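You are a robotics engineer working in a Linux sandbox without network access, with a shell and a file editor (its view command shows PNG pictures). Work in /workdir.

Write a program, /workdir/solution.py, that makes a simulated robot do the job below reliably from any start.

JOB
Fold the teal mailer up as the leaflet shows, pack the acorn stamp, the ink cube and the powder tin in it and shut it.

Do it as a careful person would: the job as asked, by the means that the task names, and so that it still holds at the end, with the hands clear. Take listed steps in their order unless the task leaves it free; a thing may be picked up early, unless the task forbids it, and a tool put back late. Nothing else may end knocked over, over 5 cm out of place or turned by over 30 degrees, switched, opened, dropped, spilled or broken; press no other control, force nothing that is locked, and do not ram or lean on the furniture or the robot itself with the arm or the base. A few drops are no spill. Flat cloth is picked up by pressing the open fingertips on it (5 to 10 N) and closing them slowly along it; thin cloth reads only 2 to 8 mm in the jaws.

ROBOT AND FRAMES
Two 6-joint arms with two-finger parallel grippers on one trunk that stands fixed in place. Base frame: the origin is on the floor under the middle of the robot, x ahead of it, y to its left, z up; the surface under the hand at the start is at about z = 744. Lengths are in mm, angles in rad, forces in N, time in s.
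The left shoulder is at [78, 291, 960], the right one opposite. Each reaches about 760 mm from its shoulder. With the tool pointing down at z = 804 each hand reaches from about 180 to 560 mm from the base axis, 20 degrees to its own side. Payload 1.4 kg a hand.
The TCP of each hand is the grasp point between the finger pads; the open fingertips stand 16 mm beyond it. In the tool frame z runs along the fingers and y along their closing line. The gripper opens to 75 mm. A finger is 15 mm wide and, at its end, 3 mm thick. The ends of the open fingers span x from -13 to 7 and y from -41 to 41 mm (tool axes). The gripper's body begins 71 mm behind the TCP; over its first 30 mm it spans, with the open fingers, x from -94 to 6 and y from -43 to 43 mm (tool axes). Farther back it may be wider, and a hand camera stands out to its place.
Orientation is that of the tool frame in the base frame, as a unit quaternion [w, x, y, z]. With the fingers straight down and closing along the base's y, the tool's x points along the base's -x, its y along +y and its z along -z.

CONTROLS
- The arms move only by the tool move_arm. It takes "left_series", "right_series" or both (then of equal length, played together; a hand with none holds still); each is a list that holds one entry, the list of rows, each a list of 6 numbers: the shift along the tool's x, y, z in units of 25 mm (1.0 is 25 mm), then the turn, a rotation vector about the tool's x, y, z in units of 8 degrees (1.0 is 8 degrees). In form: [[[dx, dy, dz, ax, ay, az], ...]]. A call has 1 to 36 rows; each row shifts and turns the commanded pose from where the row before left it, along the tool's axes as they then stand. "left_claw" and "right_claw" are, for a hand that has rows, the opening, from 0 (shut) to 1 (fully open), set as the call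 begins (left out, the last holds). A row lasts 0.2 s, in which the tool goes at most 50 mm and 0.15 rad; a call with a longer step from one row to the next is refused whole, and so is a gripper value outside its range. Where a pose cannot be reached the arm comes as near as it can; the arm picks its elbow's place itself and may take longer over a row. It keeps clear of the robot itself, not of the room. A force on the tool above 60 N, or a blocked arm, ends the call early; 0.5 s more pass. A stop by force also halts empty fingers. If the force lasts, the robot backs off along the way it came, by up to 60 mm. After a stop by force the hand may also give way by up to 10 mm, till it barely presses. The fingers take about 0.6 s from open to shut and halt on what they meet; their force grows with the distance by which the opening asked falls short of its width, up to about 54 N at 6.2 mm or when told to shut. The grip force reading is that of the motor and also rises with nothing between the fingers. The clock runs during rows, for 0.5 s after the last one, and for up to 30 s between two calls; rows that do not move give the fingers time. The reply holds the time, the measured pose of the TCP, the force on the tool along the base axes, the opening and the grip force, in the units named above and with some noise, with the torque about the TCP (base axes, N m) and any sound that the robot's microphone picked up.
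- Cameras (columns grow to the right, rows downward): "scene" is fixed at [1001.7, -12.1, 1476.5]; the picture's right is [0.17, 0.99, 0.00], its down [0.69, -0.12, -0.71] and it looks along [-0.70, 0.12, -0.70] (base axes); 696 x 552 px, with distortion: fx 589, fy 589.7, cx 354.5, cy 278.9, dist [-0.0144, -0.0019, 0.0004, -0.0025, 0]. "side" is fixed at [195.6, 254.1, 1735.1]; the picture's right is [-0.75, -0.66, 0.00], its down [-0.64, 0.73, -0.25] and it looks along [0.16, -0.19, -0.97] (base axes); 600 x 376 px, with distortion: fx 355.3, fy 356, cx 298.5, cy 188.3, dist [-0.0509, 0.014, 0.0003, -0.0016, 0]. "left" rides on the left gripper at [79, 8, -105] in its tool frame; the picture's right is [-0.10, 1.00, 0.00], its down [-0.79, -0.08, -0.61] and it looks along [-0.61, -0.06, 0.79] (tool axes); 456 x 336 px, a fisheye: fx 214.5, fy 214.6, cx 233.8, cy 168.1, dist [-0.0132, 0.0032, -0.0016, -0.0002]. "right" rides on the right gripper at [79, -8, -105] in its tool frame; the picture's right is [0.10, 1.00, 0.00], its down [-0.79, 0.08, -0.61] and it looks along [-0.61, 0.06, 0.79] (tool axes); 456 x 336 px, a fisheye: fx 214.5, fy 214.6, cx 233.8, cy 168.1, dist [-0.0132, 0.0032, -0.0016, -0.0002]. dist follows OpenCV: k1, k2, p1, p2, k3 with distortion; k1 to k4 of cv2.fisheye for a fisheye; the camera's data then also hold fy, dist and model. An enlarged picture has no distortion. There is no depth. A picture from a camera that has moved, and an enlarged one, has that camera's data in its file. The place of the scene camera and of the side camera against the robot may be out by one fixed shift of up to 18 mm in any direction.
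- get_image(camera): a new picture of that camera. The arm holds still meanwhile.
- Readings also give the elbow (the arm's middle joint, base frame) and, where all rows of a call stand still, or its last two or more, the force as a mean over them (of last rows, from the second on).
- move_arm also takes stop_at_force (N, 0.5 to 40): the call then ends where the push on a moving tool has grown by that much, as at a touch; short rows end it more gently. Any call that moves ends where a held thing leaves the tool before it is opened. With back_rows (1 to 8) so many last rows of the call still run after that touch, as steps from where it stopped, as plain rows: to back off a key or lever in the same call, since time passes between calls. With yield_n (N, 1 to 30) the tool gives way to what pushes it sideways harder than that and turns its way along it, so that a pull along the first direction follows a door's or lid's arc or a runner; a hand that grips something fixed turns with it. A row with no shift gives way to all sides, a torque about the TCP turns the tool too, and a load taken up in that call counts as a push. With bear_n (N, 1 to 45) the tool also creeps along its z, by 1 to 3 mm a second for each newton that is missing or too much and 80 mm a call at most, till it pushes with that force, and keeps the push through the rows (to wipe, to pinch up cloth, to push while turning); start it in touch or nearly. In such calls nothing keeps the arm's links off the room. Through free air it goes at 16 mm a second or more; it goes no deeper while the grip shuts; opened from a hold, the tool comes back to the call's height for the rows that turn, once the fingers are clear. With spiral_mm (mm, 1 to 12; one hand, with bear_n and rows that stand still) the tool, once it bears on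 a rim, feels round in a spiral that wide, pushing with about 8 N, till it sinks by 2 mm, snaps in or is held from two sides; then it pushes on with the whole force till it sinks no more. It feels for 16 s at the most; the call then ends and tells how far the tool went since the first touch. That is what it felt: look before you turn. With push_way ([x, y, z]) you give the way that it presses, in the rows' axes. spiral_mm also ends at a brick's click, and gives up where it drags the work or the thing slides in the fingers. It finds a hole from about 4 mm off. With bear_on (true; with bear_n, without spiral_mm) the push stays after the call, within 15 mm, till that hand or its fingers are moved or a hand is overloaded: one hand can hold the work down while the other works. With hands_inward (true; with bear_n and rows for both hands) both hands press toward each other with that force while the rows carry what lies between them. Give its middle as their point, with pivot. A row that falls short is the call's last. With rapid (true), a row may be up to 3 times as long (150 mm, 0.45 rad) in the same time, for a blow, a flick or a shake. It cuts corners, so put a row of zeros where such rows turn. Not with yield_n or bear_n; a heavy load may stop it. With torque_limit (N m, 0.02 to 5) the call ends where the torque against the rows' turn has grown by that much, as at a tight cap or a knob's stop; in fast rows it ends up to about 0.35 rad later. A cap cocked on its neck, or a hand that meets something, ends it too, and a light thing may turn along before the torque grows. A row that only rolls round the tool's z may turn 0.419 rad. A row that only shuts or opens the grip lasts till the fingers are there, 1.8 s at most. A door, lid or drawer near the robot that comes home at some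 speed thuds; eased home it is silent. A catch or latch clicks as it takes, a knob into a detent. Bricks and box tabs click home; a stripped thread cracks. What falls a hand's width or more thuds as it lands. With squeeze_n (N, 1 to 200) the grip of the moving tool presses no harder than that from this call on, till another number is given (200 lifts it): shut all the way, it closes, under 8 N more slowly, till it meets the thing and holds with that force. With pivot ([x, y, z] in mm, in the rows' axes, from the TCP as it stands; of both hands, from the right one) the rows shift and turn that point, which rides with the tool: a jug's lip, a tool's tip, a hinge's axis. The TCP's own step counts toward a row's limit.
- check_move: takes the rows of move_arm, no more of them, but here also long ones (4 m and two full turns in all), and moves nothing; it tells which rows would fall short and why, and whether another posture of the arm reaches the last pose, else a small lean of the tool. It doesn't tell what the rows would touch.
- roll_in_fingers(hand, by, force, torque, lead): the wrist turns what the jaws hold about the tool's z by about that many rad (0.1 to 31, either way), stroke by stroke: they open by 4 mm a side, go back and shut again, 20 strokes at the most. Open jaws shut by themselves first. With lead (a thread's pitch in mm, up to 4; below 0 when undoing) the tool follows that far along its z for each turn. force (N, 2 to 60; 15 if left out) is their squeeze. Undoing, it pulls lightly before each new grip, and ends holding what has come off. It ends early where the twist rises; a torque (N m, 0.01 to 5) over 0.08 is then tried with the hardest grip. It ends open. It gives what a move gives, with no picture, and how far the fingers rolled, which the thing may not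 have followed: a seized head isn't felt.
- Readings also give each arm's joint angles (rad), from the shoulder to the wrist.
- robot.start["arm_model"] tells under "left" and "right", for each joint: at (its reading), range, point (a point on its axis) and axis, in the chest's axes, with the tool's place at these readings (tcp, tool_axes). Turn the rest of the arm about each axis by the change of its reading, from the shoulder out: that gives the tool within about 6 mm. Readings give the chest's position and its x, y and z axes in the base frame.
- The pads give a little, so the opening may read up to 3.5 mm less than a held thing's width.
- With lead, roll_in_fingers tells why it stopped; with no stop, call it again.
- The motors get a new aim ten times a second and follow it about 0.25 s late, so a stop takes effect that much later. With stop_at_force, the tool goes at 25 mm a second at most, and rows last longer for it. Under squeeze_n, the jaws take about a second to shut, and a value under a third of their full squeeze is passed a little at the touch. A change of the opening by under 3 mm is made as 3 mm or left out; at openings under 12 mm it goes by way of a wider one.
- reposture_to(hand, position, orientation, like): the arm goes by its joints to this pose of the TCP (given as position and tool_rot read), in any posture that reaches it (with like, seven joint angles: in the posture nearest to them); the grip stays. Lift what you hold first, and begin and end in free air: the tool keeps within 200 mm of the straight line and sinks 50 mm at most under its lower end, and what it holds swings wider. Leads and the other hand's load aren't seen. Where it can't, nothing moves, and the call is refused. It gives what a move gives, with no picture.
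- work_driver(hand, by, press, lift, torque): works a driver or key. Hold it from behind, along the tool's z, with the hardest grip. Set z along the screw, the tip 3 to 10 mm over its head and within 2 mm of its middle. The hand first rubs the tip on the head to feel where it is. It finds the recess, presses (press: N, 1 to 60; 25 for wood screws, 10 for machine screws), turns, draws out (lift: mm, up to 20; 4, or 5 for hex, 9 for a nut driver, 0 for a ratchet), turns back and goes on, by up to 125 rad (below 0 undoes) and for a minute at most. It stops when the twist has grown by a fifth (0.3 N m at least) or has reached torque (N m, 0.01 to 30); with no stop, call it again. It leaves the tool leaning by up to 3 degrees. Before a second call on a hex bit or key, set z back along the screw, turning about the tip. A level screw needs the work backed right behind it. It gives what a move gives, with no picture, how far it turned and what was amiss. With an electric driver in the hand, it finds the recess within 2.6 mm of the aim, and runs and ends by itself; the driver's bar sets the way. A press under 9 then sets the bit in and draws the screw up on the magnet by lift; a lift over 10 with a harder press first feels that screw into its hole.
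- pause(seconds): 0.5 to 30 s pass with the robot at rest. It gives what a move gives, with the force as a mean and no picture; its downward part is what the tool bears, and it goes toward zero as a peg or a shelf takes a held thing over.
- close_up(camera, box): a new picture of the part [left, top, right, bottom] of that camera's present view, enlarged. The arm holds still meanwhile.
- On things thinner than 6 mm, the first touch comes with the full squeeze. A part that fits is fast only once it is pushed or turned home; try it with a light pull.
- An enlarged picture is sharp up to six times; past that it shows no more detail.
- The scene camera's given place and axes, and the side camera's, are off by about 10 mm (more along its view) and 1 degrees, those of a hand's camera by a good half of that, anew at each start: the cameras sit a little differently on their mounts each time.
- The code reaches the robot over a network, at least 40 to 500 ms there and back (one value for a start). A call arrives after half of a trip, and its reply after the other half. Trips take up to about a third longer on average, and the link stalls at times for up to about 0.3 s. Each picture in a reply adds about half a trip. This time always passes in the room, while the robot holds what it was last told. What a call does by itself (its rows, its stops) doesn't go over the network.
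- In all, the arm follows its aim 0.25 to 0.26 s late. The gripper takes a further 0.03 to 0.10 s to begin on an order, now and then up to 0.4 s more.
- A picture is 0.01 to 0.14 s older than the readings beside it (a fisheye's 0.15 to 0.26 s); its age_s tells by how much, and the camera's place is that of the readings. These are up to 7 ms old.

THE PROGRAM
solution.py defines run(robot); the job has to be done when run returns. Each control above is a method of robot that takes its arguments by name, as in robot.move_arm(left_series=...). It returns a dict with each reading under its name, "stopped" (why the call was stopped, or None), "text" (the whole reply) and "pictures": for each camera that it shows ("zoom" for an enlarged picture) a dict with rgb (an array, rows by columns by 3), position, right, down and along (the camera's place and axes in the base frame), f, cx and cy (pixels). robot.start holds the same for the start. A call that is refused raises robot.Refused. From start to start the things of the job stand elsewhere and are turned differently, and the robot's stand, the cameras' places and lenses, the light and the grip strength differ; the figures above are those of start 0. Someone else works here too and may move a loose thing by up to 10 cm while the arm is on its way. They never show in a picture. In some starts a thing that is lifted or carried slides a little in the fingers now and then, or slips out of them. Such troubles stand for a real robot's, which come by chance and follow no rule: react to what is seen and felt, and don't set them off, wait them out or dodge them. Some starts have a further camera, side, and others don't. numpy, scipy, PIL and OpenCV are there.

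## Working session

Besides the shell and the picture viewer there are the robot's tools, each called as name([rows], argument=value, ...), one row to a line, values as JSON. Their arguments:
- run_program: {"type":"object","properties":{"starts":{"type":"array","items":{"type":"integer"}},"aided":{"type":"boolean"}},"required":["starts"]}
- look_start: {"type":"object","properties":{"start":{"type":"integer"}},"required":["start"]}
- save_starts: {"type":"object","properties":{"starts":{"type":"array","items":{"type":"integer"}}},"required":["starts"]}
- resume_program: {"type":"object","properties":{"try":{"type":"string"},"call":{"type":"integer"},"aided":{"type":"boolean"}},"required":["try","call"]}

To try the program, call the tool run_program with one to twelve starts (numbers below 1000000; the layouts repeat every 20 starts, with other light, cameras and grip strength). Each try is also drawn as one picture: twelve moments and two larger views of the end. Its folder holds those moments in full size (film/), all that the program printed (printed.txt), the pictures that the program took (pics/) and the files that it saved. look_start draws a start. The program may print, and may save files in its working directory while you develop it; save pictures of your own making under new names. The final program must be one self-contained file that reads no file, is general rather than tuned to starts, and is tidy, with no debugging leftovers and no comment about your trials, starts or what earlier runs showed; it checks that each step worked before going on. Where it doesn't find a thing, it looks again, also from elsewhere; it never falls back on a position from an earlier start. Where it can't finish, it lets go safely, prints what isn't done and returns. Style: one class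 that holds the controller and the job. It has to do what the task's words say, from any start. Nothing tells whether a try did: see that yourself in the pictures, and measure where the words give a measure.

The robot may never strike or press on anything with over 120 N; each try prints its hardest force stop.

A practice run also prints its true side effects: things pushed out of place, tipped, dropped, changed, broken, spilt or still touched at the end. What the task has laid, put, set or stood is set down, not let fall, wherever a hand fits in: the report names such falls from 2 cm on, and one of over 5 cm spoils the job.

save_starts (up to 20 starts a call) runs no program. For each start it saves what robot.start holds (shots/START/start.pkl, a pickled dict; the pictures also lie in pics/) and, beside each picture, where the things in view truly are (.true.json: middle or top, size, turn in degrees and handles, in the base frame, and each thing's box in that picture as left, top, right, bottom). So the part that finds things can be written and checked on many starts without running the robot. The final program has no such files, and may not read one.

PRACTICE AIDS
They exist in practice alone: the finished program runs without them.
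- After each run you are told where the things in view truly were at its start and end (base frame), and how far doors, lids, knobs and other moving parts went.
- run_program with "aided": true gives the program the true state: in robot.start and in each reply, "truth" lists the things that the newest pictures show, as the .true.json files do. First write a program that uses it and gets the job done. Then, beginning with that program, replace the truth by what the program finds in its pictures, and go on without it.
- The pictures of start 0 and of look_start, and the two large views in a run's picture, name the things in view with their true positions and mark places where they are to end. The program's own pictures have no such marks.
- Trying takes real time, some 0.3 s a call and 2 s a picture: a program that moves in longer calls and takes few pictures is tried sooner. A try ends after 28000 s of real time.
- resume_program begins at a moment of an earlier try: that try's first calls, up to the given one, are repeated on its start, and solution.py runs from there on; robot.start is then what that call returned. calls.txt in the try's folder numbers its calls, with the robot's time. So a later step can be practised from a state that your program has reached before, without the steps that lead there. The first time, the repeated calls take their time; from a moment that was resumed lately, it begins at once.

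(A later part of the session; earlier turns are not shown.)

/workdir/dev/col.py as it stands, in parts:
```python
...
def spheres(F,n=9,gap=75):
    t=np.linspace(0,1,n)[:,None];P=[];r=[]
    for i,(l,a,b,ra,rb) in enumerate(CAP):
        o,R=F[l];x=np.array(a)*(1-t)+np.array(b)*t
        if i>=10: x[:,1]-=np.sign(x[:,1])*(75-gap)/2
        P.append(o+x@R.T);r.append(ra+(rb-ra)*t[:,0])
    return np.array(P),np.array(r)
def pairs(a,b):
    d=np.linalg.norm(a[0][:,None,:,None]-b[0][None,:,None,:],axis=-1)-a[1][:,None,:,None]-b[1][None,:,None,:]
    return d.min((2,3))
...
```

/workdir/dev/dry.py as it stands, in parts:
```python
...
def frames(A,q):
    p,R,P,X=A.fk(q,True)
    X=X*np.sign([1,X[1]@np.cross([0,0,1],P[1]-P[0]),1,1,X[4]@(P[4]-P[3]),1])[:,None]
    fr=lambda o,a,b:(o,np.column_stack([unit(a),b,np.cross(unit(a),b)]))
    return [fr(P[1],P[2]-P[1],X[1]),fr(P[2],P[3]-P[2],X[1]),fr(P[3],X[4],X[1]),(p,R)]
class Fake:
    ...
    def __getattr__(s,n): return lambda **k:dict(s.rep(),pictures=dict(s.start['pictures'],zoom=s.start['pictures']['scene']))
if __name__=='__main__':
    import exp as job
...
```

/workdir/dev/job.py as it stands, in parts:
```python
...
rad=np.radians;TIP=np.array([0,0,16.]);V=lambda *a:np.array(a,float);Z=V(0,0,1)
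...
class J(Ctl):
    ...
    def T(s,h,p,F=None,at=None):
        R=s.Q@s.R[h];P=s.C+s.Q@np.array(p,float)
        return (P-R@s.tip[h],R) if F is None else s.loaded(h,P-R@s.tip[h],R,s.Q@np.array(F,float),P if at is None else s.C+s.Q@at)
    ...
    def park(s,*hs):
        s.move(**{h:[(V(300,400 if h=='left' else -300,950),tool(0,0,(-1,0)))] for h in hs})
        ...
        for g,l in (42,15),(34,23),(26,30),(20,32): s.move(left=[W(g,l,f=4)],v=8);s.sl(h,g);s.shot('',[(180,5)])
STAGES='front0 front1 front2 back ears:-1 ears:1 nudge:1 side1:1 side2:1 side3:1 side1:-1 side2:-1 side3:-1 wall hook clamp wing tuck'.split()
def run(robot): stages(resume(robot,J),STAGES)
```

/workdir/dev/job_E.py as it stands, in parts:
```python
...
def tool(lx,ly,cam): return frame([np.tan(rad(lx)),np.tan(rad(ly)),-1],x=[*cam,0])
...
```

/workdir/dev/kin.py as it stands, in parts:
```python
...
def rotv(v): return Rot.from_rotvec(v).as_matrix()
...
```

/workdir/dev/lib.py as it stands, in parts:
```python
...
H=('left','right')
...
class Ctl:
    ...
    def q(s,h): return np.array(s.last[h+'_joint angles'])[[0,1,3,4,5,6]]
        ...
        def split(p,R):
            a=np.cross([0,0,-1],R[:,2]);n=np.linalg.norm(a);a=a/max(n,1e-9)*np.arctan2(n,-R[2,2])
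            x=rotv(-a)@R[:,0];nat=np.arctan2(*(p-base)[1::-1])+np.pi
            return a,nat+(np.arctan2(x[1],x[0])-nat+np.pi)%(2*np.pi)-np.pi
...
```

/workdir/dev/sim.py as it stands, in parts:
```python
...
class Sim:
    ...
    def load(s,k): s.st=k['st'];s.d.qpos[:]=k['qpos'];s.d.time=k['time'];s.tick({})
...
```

View /workdir/v/a.png

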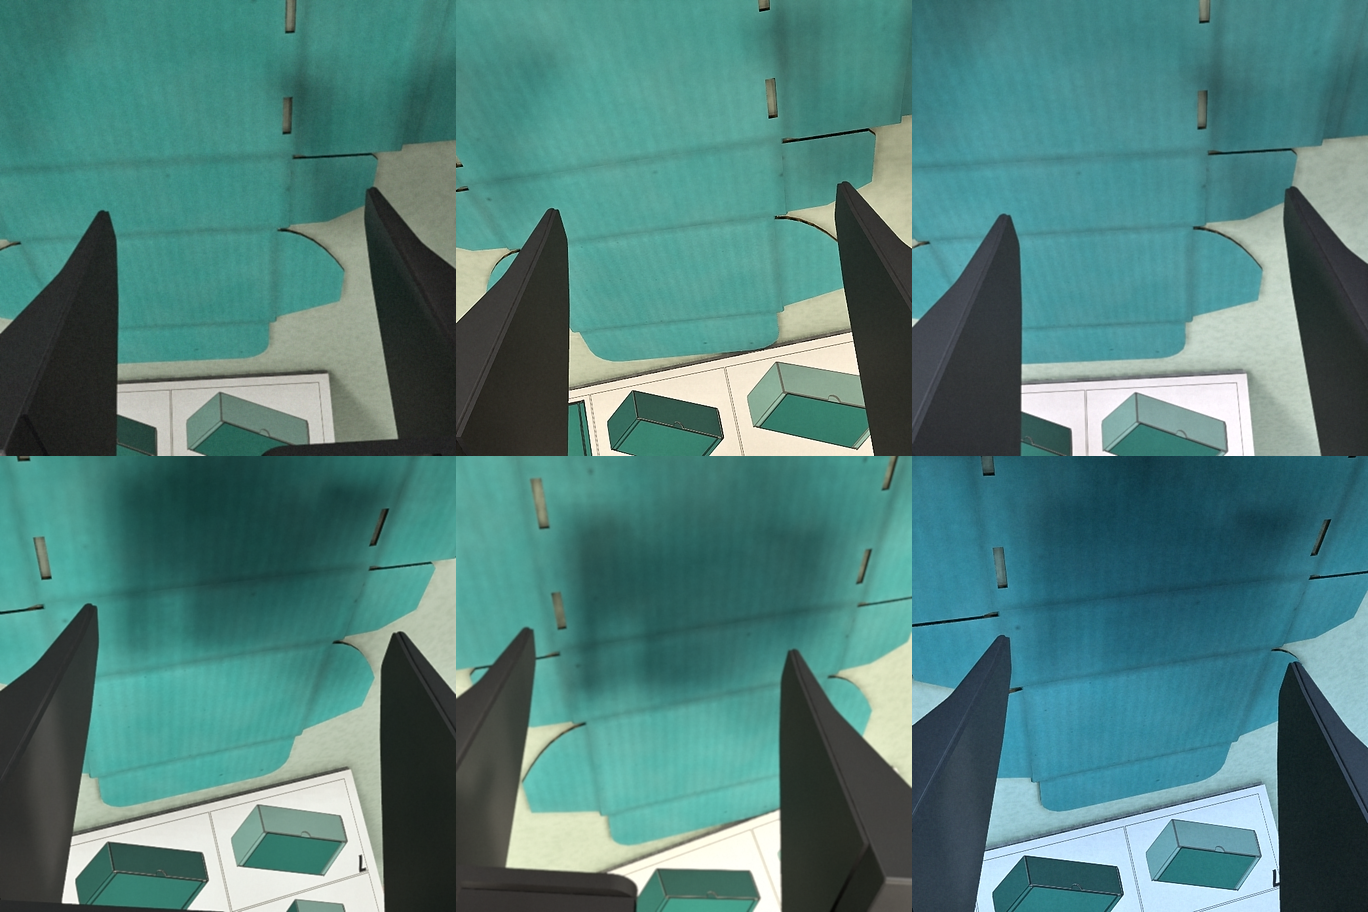

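```bash
cd /workdir/dev
python - <<'E'
import json,glob,numpy as np
for s in range(20):
    al={}
    for f in glob.glob(f'/workdir/shots/{s}/pics/*.true.json'):
        for x in json.load(open(f))['things']: al[x['name']]=x
    print(s,al['teal mailer']['centre'],*[(k[-9:],*map(int,v['centre'][:2]),*map(int,v['size'] if 'board' in k or 'leaf' in k else []),int(v['yaw'])) for k,v in al.items() if 'teal' not in k],len(glob.glob(f'/workdir/shots/{s}/pics/*.png')))
E
python - <<'E'
import glob,cv2,numpy as np
ims=[cv2.resize(cv2.imread(glob.glob(f'/workdir/shots/{s}/pics/*scene.png')[0]),(400,310),interpolation=cv2.INTER_AREA) for s in range(20)]
cv2.imwrite('/workdir/v/a.png',np.vstack([np.hstack(ims[i:i+5]) for i in range(0,20,5)]))
E
```

```text
0 [340.0, 232.0, 746.0] ('orn stamp', 431, -208, -124) ('ink cube', 370, -162, -138) ('owder tin', 315, -108, -120) ('rts board', 372, -159, 115, 238, 8, -130) 4
1 [273.0, 65.0, 748.0] ('orn stamp', 418, -196, 77) ('ink cube', 488, -216, 63) ('owder tin', 555, -246, 81) 4
2 [409.0, 196.0, 751.0] ('orn stamp', 424, -181, -108) ('ink cube', 357, -155, -122) ('owder tin', 294, -119, -104) ('rts board', 358, -152, 119, 223, 8, -114) 4
3 [429.0, 106.0, 751.0] ('orn stamp', 518, -198, 97) ('ink cube', 587, -193, 83) ('owder tin', 656, -199, 101) 4
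4 [251.0, 174.0, 749.0] ('orn stamp', 490, -180, -143) ('ink cube', 449, -119, -157) ('owder tin', 418, -51, -139) 4
5 [443.0, 133.0, 739.0] ('orn stamp', 483, -368, -175) ('ink cube', 481, -295, 171) ('owder tin', 490, -223, -171) 4
6 [382.0, 157.0, 745.0] ('orn stamp', 527, -157, 38) ('ink cube', 573, -222, 24) ('owder tin', 609, -293, 42) ('rts board', 569, -224, 126, 246, 8, 32) 4
7 [297.0, 283.0, 734.0] ('orn stamp', 312, -212, -160) ('ink cube', 289, -139, -174) ('owder tin', 278, -63, -156) ('rts board', 294, -138, 125, 238, 8, -166) 4
8 [457.0, 217.0, 748.0] ('orn stamp', 484, -133, -102) ('ink cube', 417, -115, -116) ('owder tin', 354, -86, -98) ('rts board', 418, -111, 120, 215, 8, -108) 4
9 [414.0, 271.0, 741.0] ('orn stamp', 613, -115, -112) ('ink cube', 541, -82, -126) ('owder tin', 474, -39, -108) 4
10 [282.0, 106.0, 736.0] ('orn stamp', 470, -326, -150) ('ink cube', 437, -262, -164) ('owder tin', 414, -194, -146) ('rts board', 441, -261, 116, 223, 8, -156) 4
11 [501.0, 138.0, 737.0] ('orn stamp', 486, -150, -37) ('ink cube', 439, -206, -51) ('owder tin', 383, -255, -33) 4
12 [387.0, 248.0, 747.0] ('orn stamp', 585, -158, -137) ('ink cube', 540, -105, -151) ('owder tin', 504, -46, -133) 4
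13 [341.0, 173.0, 748.0] ('orn stamp', 526, -251, -131) ('ink cube', 474, -201, -145) ('owder tin', 430, -143, -127) 4
14 [374.0, 121.0, 737.0] ('orn stamp', 485, -214, 34) ('ink cube', 522, -275, 20) ('owder tin', 549, -341, 38) 4
15 [312.0, 124.0, 735.0] ('orn stamp', 291, -231, 81) ('ink cube', 362, -245, 67) ('owder tin', 430, -270, 85) ('rts board', 361, -249, 111, 225, 8, 75) 4
16 [454.0, 179.0, 746.0] ('orn stamp', 617, -73, -27) ('ink cube', 578, -140, -41) ('owder tin', 529, -202, -23) 4
17 [403.0, 112.0, 742.0] ('orn stamp', 462, -336, -129) ('ink cube', 406, -287, -143) ('owder tin', 359, -230, -125) ('rts board', 409, -284, 124, 230, 9, -135) 4
18 [450.0, 267.0, 746.0] ('orn stamp', 538, -120, 73) ('ink cube', 611, -146, 59) ('owder tin', 679, -182, 77) 4
19 [446.0, 117.0, 748.0] ('orn stamp', 598, -346, 176) ('ink cube', 607, -267, 162) ('owder tin', 627, -190, -180) 4
```

View /workdir/v/a.png

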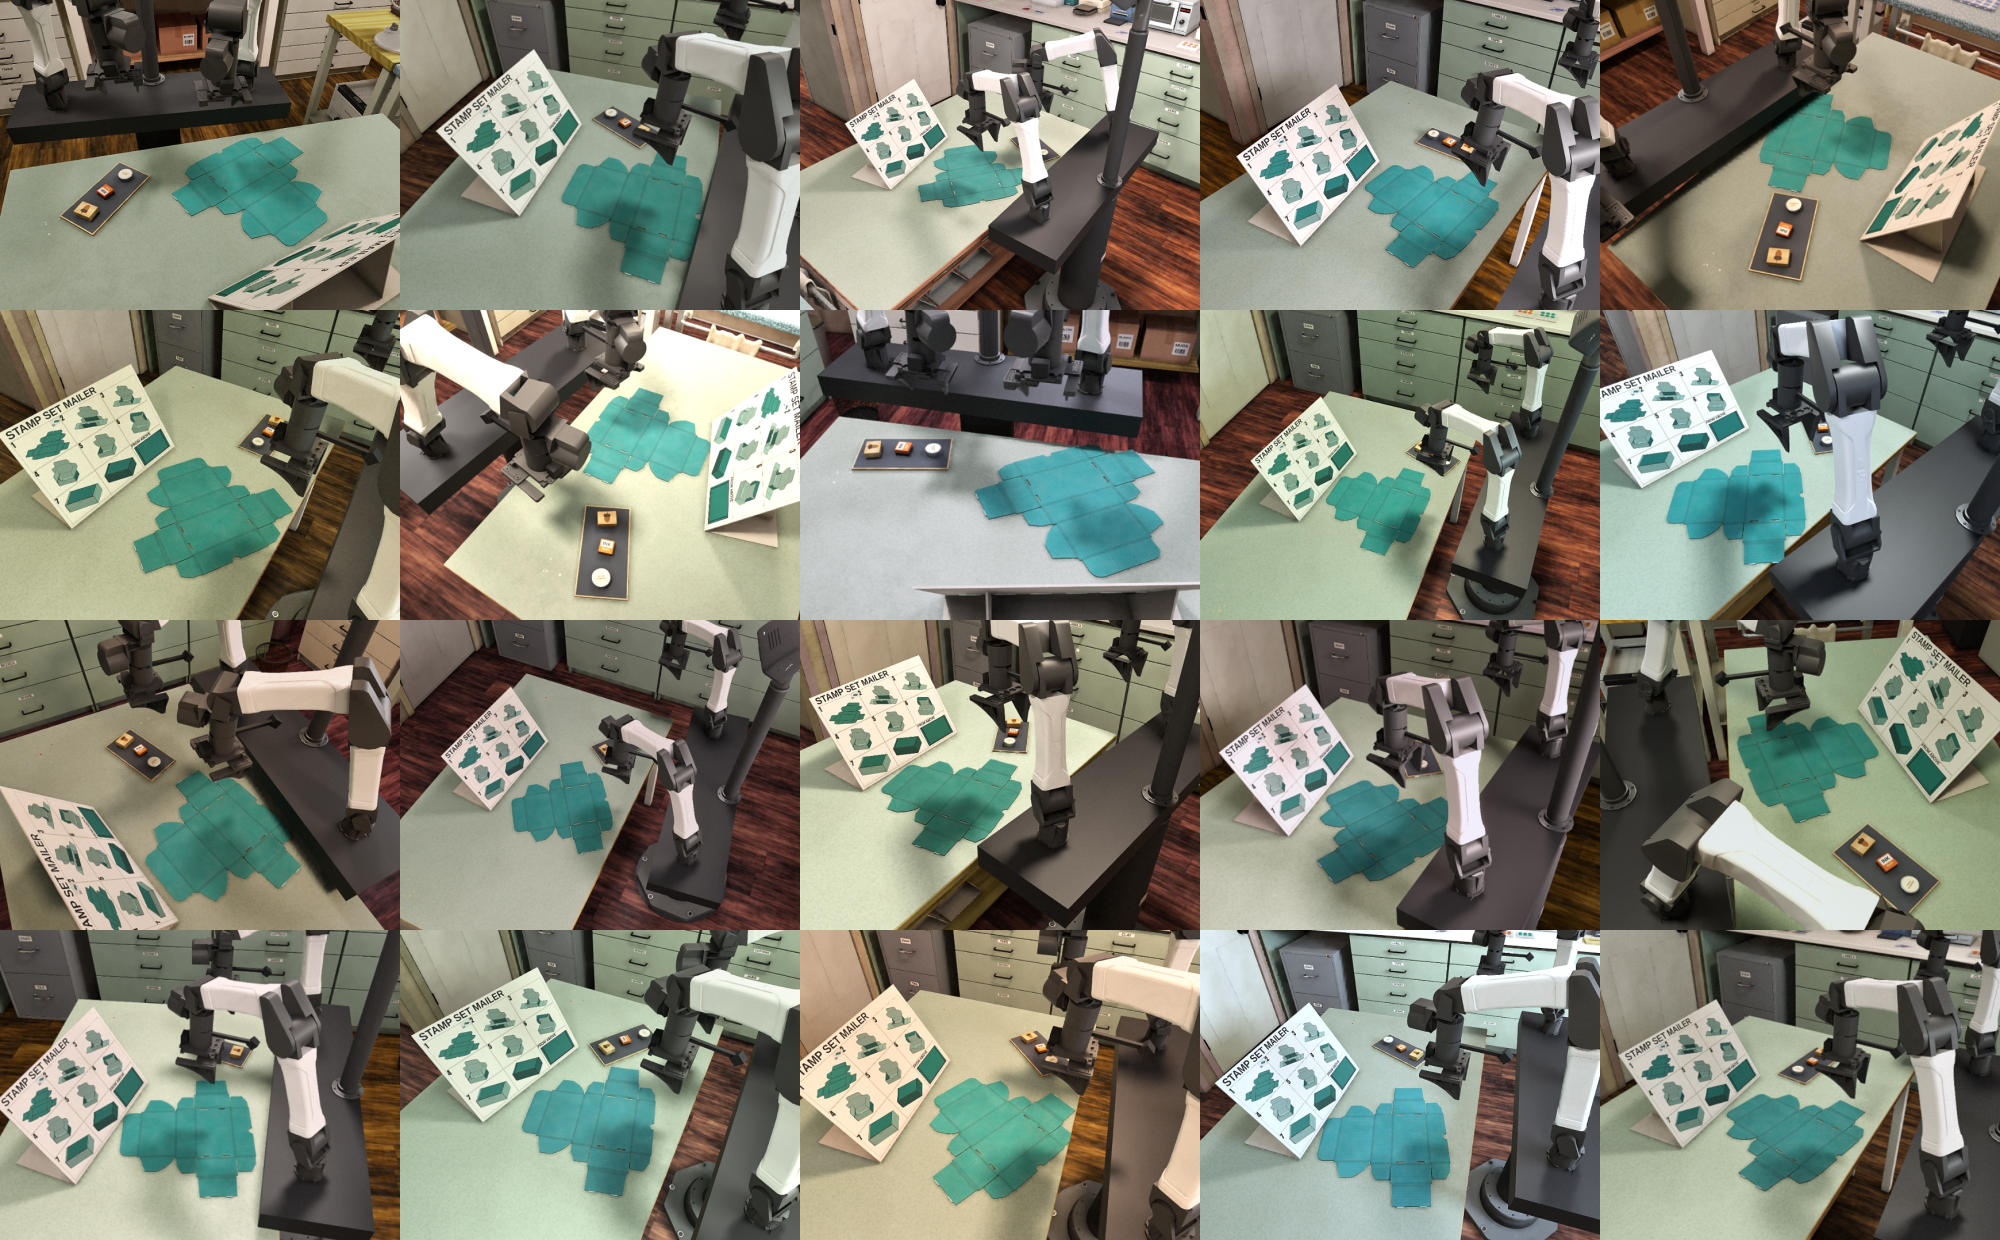

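```bash
cd /workdir/dev && cat > feas.py <<'E'
import sys,io,contextlib
from job import *
import dry,col,job
from multiprocessing import Pool
def record():
    f=dry.Fake(385,130,-88);c=J(f);c.need=lambda **k:0;c.save=lambda *a:0;c.pic=lambda *a,**k:0;c.shot=lambda *a,**k:0;REC={};mv=f.move_arm;c.park(*H);c.park=lambda *a:0;act=set()
    def m(**k):
        P=dict(f.P);hs=[h for h in H if h+'_series' in k];act.update(hs);n=len(k[hs[0]+'_series'][0]);r=mv(**k);c.heard='click'
        for i in range(n):
            for h in hs: x=np.array(k[h+'_series'][0][i]);p,R=P[h];P[h]=p+R@x[:3]*25,R@rotv(rad(x[3:]*8))
            if i%5==4 or i==n-1: cur.append({h:(c.Q.T@(P[h][0]-c.C),c.Q.T@P[h][1],f.g[h]) for h in act if h in hs or P[h][0][2]<c.C[2]+40})
        return r
    f.move_arm=m
    for n in STAGES:
        cur=REC[n]=[];a=n.split(':')
        with contextlib.redirect_stdout(io.StringIO()): getattr(c,a[0])(*map(int,a[1:]))
    return REC,f.A
REC,A=record()
S=np.diag([-1.,1,1]);S2=np.diag([1.,-1,1])
mir=lambda L:[{H[1-H.index(h)]:(S@p,S@R@S2,g) for h,(p,R,g) in d.items()} for d in L]
def thin(L):
    o=[L[0]]
    for d in L:
        if any(h not in o[-1] or np.linalg.norm(d[h][0]-o[-1][h][0])+150*np.linalg.norm(d[h][1]-o[-1][h][1])>14 for h in d): o.append(d)
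    return o
f0=REC['front0'];f0=[d for d in f0 if all(np.linalg.norm(v[0][:2])<140 for v in d.values())];f1=REC['front1'];f1=[{h:v for h,v in d.items() if h=='left' or v[0][0]<80} for d in f1];f1=[d for d in f1 if d]
G=dict(A=f0+f1,Am=mir(f0+f1),B=REC['front2'],C=REC['back'],R=REC['ears:1']+REC['nudge:1']+REC['side1:1']+REC['side2:1']+REC['side3:1'],L=REC['ears:-1'][4:]+REC['side1:-1']+REC['side2:-1']+REC['side3:-1'],F=sum([REC[n] for n in 'wall hook clamp wing tuck'.split()],[]))
G={k:thin(v) for k,v in G.items()}
def ev(a):
    g,x,y,yaw=a;C=V(x,y,742);Q=rotv([0,0,rad(yaw)]);q={h:V(0,.6,1.8,.6,1.57,0)+[A[h].at[0]-np.sign(A[h].ax[0][2])*np.arctan2(*(A[h].pt[3]-A[h].pt[0])[1::-1]),0,0,0,0,0] for h in H};w=dict(i=0,a=0,p=0)
    for d in G[g]:
        B={}
        for h,(p,R,gap) in d.items():
            qq,e=A[h].ik(C+Q@p,Q@R,q[h],14);w['i']=max(w['i'],e)
            B[h]=P,r=col.spheres(dry.frames(A[h],qq),4,gap)
            w['p']=max(w['p'],10-min((np.hypot(np.maximum(P[3:,:,0]-160,0),np.maximum(np.abs(P[3:,:,2]-835)-35,0))-r[3:]).min(),(np.linalg.norm(P[4:,:,:2]-A[h].pt[0,:2],axis=-1)-r[4:]).min()-65))
        if len(B)>1: w['a']=max(w['a'],15-col.pairs(*B.values())[:10,:10].min())
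        if max(w.values())>30: break
    k=max(w,key=w.get);return '  . ' if w[k]<1.5 else ' '+k+('##' if w[k]>30 else '%02d'%w[k])
if __name__=='__main__':
    for a in sys.argv[1:]:
        g,X,Y,W=a.split('/');X,Y,W=[list(map(int,v.split(','))) for v in(X,Y,W)];print(g,'Y',Y,'yaw',W)
        r=iter(Pool(2).map(ev,[(g,x,y,w) for x in X for w in W for y in Y]))
        for x in X: print(x,' |'.join(''.join(next(r) for y in Y) for w in W))
E
export OMP_NUM_THREADS=1; Y=100,160,220,280; time python feas.py {A,Am,B,C}/290,330,370,410,440/$Y/-30,-50,-70,-90,-110
```

```text
Traceback (most recent call last):
  File "/workdir/dev/feas.py", line 18, in <module>
    REC,A=record()
          ~~~~~~^^
  File "/workdir/dev/feas.py", line 16, in record
    with contextlib.redirect_stdout(io.StringIO()): getattr(c,a[0])(*map(int,a[1:]))
                                                    ~~~~~~~~~~~~~~~^^^^^^^^^^^^^^^^^
  File "/workdir/dev/job.py", line 93, in ears
    s.use(h,tool(-60*k,0,(0,-1)));s.to(h,(190*k,90,60),(160*k,115,20))
                                  ~~~~^^^^^^^^^^^^^^^^^^^^^^^^^^^^^^^^
  File "/workdir/dev/job.py", line 14, in to
    def to(s,h,*P,**k): return s.move(**{h:[s.T(h,p) for p in P]},**k)
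                               ~~~~~~^^^^^^^^^^^^^^^^^^^^^^^^^^^^^^^^^
  File "/workdir/dev/lib.py", line 65, in move
    if bad>15: raise Blocked()
               ^^^^^^^^^^^^^^^
lib.Blocked

real	0m1.737s
user	0m1.556s
sys	0m0.048s
```

```bash
cd /workdir/dev && export OMP_NUM_THREADS=1; Y=40,100,160,220,280; time python feas.py {R,L,F}/330,360,390,420/$Y/-60,-75,-90,-105
```

```text
Traceback (most recent call last):
  File "/workdir/dev/feas.py", line 18, in <module>
    REC,A=record()
          ~~~~~~^^
  File "/workdir/dev/feas.py", line 16, in record
    with contextlib.redirect_stdout(io.StringIO()): getattr(c,a[0])(*map(int,a[1:]))
                                                    ~~~~~~~~~~~~~~~^^^^^^^^^^^^^^^^^
  File "/workdir/dev/job.py", line 93, in ears
    s.use(h,tool(-60*k,0,(0,-1)));s.to(h,(190*k,90,60),(160*k,115,20))
                                  ~~~~^^^^^^^^^^^^^^^^^^^^^^^^^^^^^^^^
  File "/workdir/dev/job.py", line 14, in to
    def to(s,h,*P,**k): return s.move(**{h:[s.T(h,p) for p in P]},**k)
                               ~~~~~~^^^^^^^^^^^^^^^^^^^^^^^^^^^^^^^^^
  File "/workdir/dev/lib.py", line 65, in move
    if bad>15: raise Blocked()
               ^^^^^^^^^^^^^^^
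lib.Blocked

real	0m1.516s
user	0m1.444s
sys	0m0.039s
```

```bash
cd /workdir/dev && sed -i 's/dry.Fake(385,130,-88)/dry.Fake(374,121,-84)/; s/^G={k:thin(v) for k,v in G.items()}/G.update({k:v[3:] for k,v in REC.items()});G={k:thin(v) for k,v in G.items()}/' feas.py
export OMP_NUM_THREADS=1; Y=100,160,220,280; time python feas.py {A,Am,B,C}/290,330,370,410,440/$Y/-30,-50,-70,-90,-110;Y=40,100,160,220,280; time python feas.py {ears:1,ears:-1,side1:1,side1:-1,side3:1,side3:-1,F}/330,360,390,420/$Y/-60,-75,-90,-105
```

```text
A Y [100, 160, 220, 280] yaw [-30, -50, -70, -90, -110]
290  a## i## i## i## | a## a## i## i## | p28 p## p## i## | p28 p28 p28 p## | p28 p28 i## i##
330  i## i## i## i## | a## a## i## i## | p25 p25 p25 i## | p24 p24 p24 i## | p25 p25 i21 i##
370  i## i## i## i## | a## i## i## i## | a13 i05 i## i## |  .   .   .  i## |  .   .   .  i23
410  i## i## i## i## | i## i## i## i## | a12 i## i## i## |  .   .  i26 i## |  .   .   .  i25
440  i## i## i## i## | i## i## i## i## | i## i## i## i## |  .  i08 i## i## |  .   .   .  i##
Am Y [100, 160, 220, 280] yaw [-30, -50, -70, -90, -110]
290  i## p## i## i## | i## i## i## i## | p28 i## i## i## | a## a## i## i## | a## i## i## i##
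330  i28 i## i## i## | i27 i## i## i## | i## i## i## i## | a## a## i## i## | a## i## i## i##
370  i## i## i## i## | i## i## i## i## | i## i## i## i## | a28 i## i## i## | a## i## i## i##
410  i## i## i## i## | i## i## i## i## | i## i## i## i## | i## i## i## i## | a## i## i## i##
440  i## i## i## i## | i## i## i## i## | i## i## i## i## | i## i## i## i## | a## i## i## i##
B Y [100, 160, 220, 280] yaw [-30, -50, -70, -90, -110]
290  p28 p28 i## i## | p28 p28 p## p## | p28 p28 p## p29 | p27 p27 p27 p## | p28 p28 p28 p##
330  a## i## i## i## | p28 p28 p28 i## | p08 p08 p08 p08 | p03 p03 p03 p03 | p28 p28 p28 i##
370  i## i## i## i## |  .  i03 i## i## |  .   .   .   .  |  .   .   .   .  | p19 p19 p19 i##
410  i## i## i## i## | i16 i## i## i## |  .   .   .  i09 |  .   .   .   .  |  .   .   .  i##
440  i## i## i## i## | i## i## i## i## |  .   .  i01 i## |  .   .   .   .  |  .   .   .  i29
C Y [100, 160, 220, 280] yaw [-30, -50, -70, -90, -110]
290  i## i## i## i## | i## i## p## i## | i## p22 p18 p18 | p24 p24 p24 p24 | p28 p28 p28 i##
330  i## i## i## i## | i## i## p26 i## | i## p08 p08 p08 |  .   .   .  i08 | p28 i28 i## i##
370  i## i## i## i## | i## i## i## i## | i23  .   .   .  |  .   .  i08 i## | i## i## i## i##
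410  i## i## i## i## | i## i## i## i## | i12  .   .  i23 |  .  i23 i## i## | i## i## i## i##
440  i## i## i## i## | i## i## i## i## | i06  .  i20 i## | i## i## i## i## | i## i## i## i##
ears:1 Y [40, 100, 160, 220, 280] yaw [-60, -75, -90, -105]
330  i## i## i## i## i## |  .   .   .  i04 i## |  .   .   .   .   .  | p28 p28 p28 p28 i##
360  i## i## i## i## i## | i17 i16 i20 i## i## |  .   .   .   .   .  | p12 p12 p12 p12 i26
390  i## i## i## i## i## | i## i## i## i## i## |  .   .   .   .   .  |  .   .   .   .  i21
420  i## i## i## i## i## | i## i## i## i## i## |  .   .   .   .  i19 |  .   .   .   .  i16
ears:-1 Y [40, 100, 160, 220, 280] yaw [-60, -75, -90, -105]
330  p## i## i## p## i## | p28 i## i## p28 i## |  .   .  i17 i## i## | i## i## i## i## i##
360  p28 i## i## i## i## | p12 p12 p12 p12 i## |  .   .  i## i## i## | i## i## i## i## i##
390  p28 p28 p28 p28 i## |  .   .   .   .  i## |  .   .  i## i## i## | i## i## i## i## i##
420  p14 p14 i18 i## i## |  .   .   .  i## i## |  .  i## i## i## i## | i## i## i## i## i##
side1:1 Y [40, 100, 160, 220, 280] yaw [-60, -75, -90, -105]
330  p09 p09 p09 i## i## |  .   .  i15 i## i## |  .   .  i## i## i## | p27 p27 i## i## i##
360   .   .  i05 i## i## |  .   .  i13 i## i## |  .   .  i20 i## i## | p09 p09 i## i## i##
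390   .  i01 i25 i## i## |  .   .  i22 i## i## |  .   .  i## i## i## |  .  i## i## i## i##
420  i22 i24 i## i## i## |  .   .  i## i## i## |  .  i## i## i## i## |  .  i26 i## i## i##
side1:-1 Y [40, 100, 160, 220, 280] yaw [-60, -75, -90, -105]
330  p27 p## p## p27 p27 | p27 p27 p27 p27 p27 |  .   .   .   .   .  |  .   .   .   .   . 
360  p27 p27 p27 p27 i## | p09 p09 p09 p09 p09 |  .   .   .   .   .  |  .   .   .   .   . 
390  p27 p27 p27 p27 i## |  .   .   .   .  i27 |  .   .   .   .  i07 |  .   .   .   .  i01
420   .   .   .  i## i## |  .   .   .  i01 i## |  .   .   .   .  i27 |  .   .   .   .  i20
side3:1 Y [40, 100, 160, 220, 280] yaw [-60, -75, -90, -105]
330  p09 p09 p09 p09 i## |  .   .   .   .  i25 |  .   .   .   .  i15 | p24 p24 p24 p24 i##
360   .   .   .  i02 i## |  .   .   .   .  i## |  .   .   .   .  i## |  .   .   .   .  i28
390   .   .   .  i23 i## |  .   .   .  i03 i## |  .   .   .   .  i## |  .   .   .   .  i##
420   .   .   .  i## i## |  .   .   .  i25 i## |  .   .   .  i13 i## |  .   .   .  i07 i##
side3:-1 Y [40, 100, 160, 220, 280] yaw [-60, -75, -90, -105]
330  p25 p25 p29 p## p25 | p24 p24 p24 p24 p24 |  .   .   .   .   .  |  .   .   .   .   . 
360  p25 p25 p25 p25 i29 |  .   .   .   .  i03 |  .   .   .   .   .  |  .   .   .   .   . 
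390  p05 p05 p05 p05 i## |  .   .   .   .  i25 |  .   .   .   .  i05 |  .   .   .   .   . 
420   .   .   .  i25 i## |  .   .   .   .  i## |  .   .   .   .  i26 |  .   .   .   .  i26
F Y [40, 100, 160, 220, 280] yaw [-60, -75, -90, -105]
330  i## i## i## i## i## | i## i## i## i## i## | p28 p28 i## i## i## | i## i## i## i## i##
360  i## i## i## i## i## | i## i07 i15 i15 i## | p11 p11 i17 i## i## | p28 p28 i## i## i##
390  i## i## i## i## i## | i## i09  .   .  i## |  .   .  i01 i## i## | i## i## i## i## i##
420  i## i## i## i## i## | i## i16  .   .  i## |  .   .  i05 i## i## | i## i## i## i## i##
real	0m14.663s
user	0m21.144s
sys	0m0.133s

real	0m26.362s
user	0m43.666s
sys	0m0.156s
```

```bash
cd /workdir && cat dev/t_needle.py; cut -c1-200 runs/025*/printed.txt | head -40; cut -c1-200 runs/027*/printed.txt | head -24
```

```text
from job import *
def trial(s,h,E,u,r,tilt,cam,claw,push,lift,angs,names):
    s.C,s.Q=s.M();u=V(*u,0);E=V(*E,0);R=tool(tilt*u[0],tilt*u[1],cam)
    s.use(h,R,TIP+V(0,(-37.5*claw if claw else 2.5)*np.sign(R[:,1]@u),0))
    s.to(h,E-12*u+50*Z,E-12*u+14*Z,claw=claw);E[2]=z=s.touch(h);down=4;s.image(h)
    s.move(left=[s.T(h,E-11*u+4*Z),s.T(h,E-9*u,-down*Z),s.T(h,E,-down*Z+(down+3)*u),s.T(h,E,push*u-down/2*Z)],v=6)
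    o='z0 %.1f'%z+str((s.tp(h)-E)[1:])
    for t in rad(angs):
        d=u*np.cos(t)-Z*np.sin(t);n=u*np.sin(t)+Z*np.cos(t)
        s.move(left=[s.T(h,E+r*u-r*d,push*d+lift*min(1,t/.17)*n)],v=2);F=s.Q.T@s.F(h);e=s.tp(h)-E-r*u
        o+=' |%.0f '%np.degrees(np.arctan2(e[2],-e@u))+','.join('%.1f'%s.truth[n]['now'] for n in names)+' F%.0f,%.0f'%(-F@d,-F@n)
    s.to(h,E+r*u-(r+15)*d);print(tilt,claw,push,o,end='');s.ang()
def run(robot):
    s=J(robot);h='left';s.park(*H);s.hold('right',55,42,45,-5)
    trial(s,h,(-55,-111.5),(0,1),57.5,-6,(-1,0),0,9,4,[4,8,11,14,17,20,24,28,33,40,48,56,65,75],['front wall'])
    s.to(h,(-150,0,100));s.unhold('right');s.hold('right',60,-5,45)
    trial(s,h,(-100,205),(0,-1),151,-8,(1,0),0,6,2,[5,10,15,20,24,28,33,40,48,56,65],['back wall','lid','left lid wing'])
7 4 10 0.7 z0 -0.2 Fz 1 push [0.5 4.9 0.6] [ -0.8 -11.1   1.6]
     | 5.0 1.2 a-0.0 F-9,-2 | 5.2 3.3 a0.2 F-10,-3 | 5.2 5.2 a0.8 F-8,-3 | 5.3 7.2 a1.6 F-9,-2 | 5.6 9.4 a2.7 F-10,-3
7 4 7 0.7 z0 -0.3 Fz 3 push [0.6 3.8 0.5] [ 1.3 -5.6  0.9]
     | 4.2 0.9 a0.7 F-6,-2 | 3.9 2.9 a0.7 F-5,-2 | 4.5 5.8 a1.3 F-7,-4 | 4.4 7.8 a2.1 F-7,-3 | 4.9 9.4 a3.9 F-8,-3
7 4 5 0.7 z0 -0.2 Fz 1 push [ 1.2  3.2 -0.1] [ 2.3 -4.   2.4]
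     | 3.6 0.8 a0.5 F-7,0 | 3.7 2.4 a0.5 F-4,-2 | 3.7 4.5 a1.0 F-5,-2 | 3.7 6.2 a1.6 F-5,-2 | 4.2 8.5 a3.4 F-5,-2
14 4 10 0.7 z0 0.7 Fz 2 push [3.2 5.1 1.4] [ -1.6 -10.8  -0.3]
     | 5.0 2.5 a0.1 F-9,-2 | 5.3 4.1 a0.7 F-9,1 | 5.8 6.4 a1.4 F-9,-3 | 5.7 8.4 a2.5 F-10,-2 | 6.1 11.1 a4.8 F-10,-2
14 4 7 0.7 z0 0.6 Fz 3 push [2.2 3.3 0.6] [-1.4 -7.6  0.7]
     | 3.5 1.6 a0.2 F-6,-2 | 3.4 3.6 a0.6 F-4,-2 | 3.8 5.6 a1.3 F-6,-3 | 3.9 7.5 a2.4 F-7,-1 | 4.5 9.3 a3.9 F-7,-2
7 8 7 0.7 z0 -0.3 Fz -0 push [2.6 3.7 0. ] [-0.1 -6.3  1.6]
     | 4.0 1.4 a0.5 F-3,-3 | 4.3 3.2 a0.6 F-7,-3 | 4.3 5.8 a1.5 F-7,-3 | 4.3 8.2 a3.7 F-7,0 | 4.9 10.1 a4.6 F-5,-5
7 0 7 0.7 z0 -0.2 Fz 2 push [0.6 4.  0.6] [-0.4 -6.9 -1.1]
     | 4.1 0.8 a0.4 F-7,-1 | 4.5 2.9 a0.5 F-7,-3 | 4.6 5.0 a1.3 F-6,-2 | 4.7 8.0 a3.6 F-7,-3 | 5.0 8.9 a4.2 F-8,-2
7 0 10 0.7 z0 -0.3 Fz 0 push [1.3 5.3 1.2] [ -3.1 -10.6   1. ]
     | 5.6 1.8 a0.3 F-9,-1 | 5.6 3.7 a0.6 F-9,-2 | 5.8 5.4 a1.5 F-9,-2 | 6.0 8.4 a3.7 F-8,-2 | 6.4 10.0 a4.8 F-7,-2
0 4 7 0 z0 -1.1 Fz 1 push [2.8 2.8 0.2] [-1.4 -8.8  1.8]
     | 3.1 1.5 a0.9 F-6,-2 | 2.9 2.8 a1.4 F-8,-0 | 3.1 4.9 a2.0 F-9,0 | 3.8 7.0 a3.3 F-6,-4 | 3.9 9.2 a5.0 F-5,-2
0 4 10 0 z0 -1.0 Fz 1 push [1.1 3.1 0.4] [ -1.1 -10.    1.6]
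     | 3.3 1.2 a1.1 F-11,-2 | 3.4 2.6 a1.8 F-11,-2 | 3.7 4.3 a2.2 F-10,-2 | 4.1 6.5 a3.8 F-10,-1 | 4.4 9.3 a5.8 F-9,-2
12 4 7 0 z0 1.1 Fz 1 push [1.5 2.6 0.8] [ 1.9 -5.3  0.3]
     | 2.9 1.1 a0.3 F-5,-2 | 3.0 2.6 a0.9 F-7,-2 | 3.1 4.4 a1.5 F-6,-2 | 3.5 7.1 a3.3 F-7,-2 | 4.0 9.1 a4.4 F-6,-4
12 4 10 0 z0 1.0 Fz 2 push [3.3 3.8 1.2] [ 2.5 -7.8  0.5]
     | 4.2 2.0 a0.7 F-8,-2 | 4.2 3.4 a1.1 F-9,-2 | 4.5 5.8 a2.4 F-9,-3 | 4.7 8.3 a4.2 F-7,-2 | 4.9 9.8 a5.2 F-10,-2
-10 4 10 0 z0 -1.7 Fz 4 push [1.3 3.  0.1] [ 1.5 -7.3 -0.5]
     | 2.9 1.2 a1.4 F-10,-1 | 2.9 2.4 a1.9 F-9,-1 | 3.2 5.0 a3.6 F-9,-2 | 3.7 6.7 a5.0 F-9,-3 | 4.2 9.5 a6.7 F-11,-2
25 2 7 0.7 z0 2.3 Fz 0 push [-0.7 -6.2  0.2] [  4.2 -14.5  16.2]
     | 20.0 8.7 a-0.0 F0,2 | 22.4 11.0 a-0.0 F-0,-1 | 23.1 13.7 a-0.0 F-1,-3 | 25.1 16.4 a-0.0 F-0,-1 | 25.9 19.2 a-0.0 F-1,-2
 377 128 737 -85 0
0 -8  z0 -1.1[ 3.  -0.2] 1.1 2.6 4.2 6.3 8.6 z0 -1.3[ 3.  -0.2] 8.7
12 -8  z0 -0.1[4.6 0.2] -0.0 -0.0 -0.0 -0.0 -0.0 z0 -0.2[4.8 0.4] -0.0
12 0  z0 0.7[5.1 0.2] -0.0 0.8 0.5 0.5 0.5 z0 0.4[4.  0.4] -0.0
12 10  z0 1.8[4.1 1.7] -0.0 2.2 4.1 0.4 0.4 z0 1.8[4.6 2. ] -0.0
6 -8  z0 -1.1[4.6 0.6] 1.4 2.7 4.8 6.4 8.8 z0 -0.8[3.6 0.1] 8.8
6 4  z0 0.0[4.2 0.8] 0.8 0.9 0.7 0.7 0.7 z0 0.2[4.3 0.5] 0.6
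0 4  z0 -0.7[3.3 0.3] 0.7 2.7 4.5 6.7 8.8 z0 -0.8[3.5 1.2] 9.0
-6 -8  z0 -0.7[ 2.7 -0.3] 1.3 2.1 4.1 5.9 7.9 z0 -0.7[2.4 0.1] 9.1
-6 4  z0 -0.3[2.8 0.5] 0.1 1.4 3.4 5.1 7.4 z0 0.1[ 3.2 -0. ] 7.8
20 4  z0 1.9[5.5 0.6] 0.2 1.4 1.0 1.0 1.0 z0 1.9[5.4 0.4] 1.1
 378 130 737 -85 0 fw=1
```

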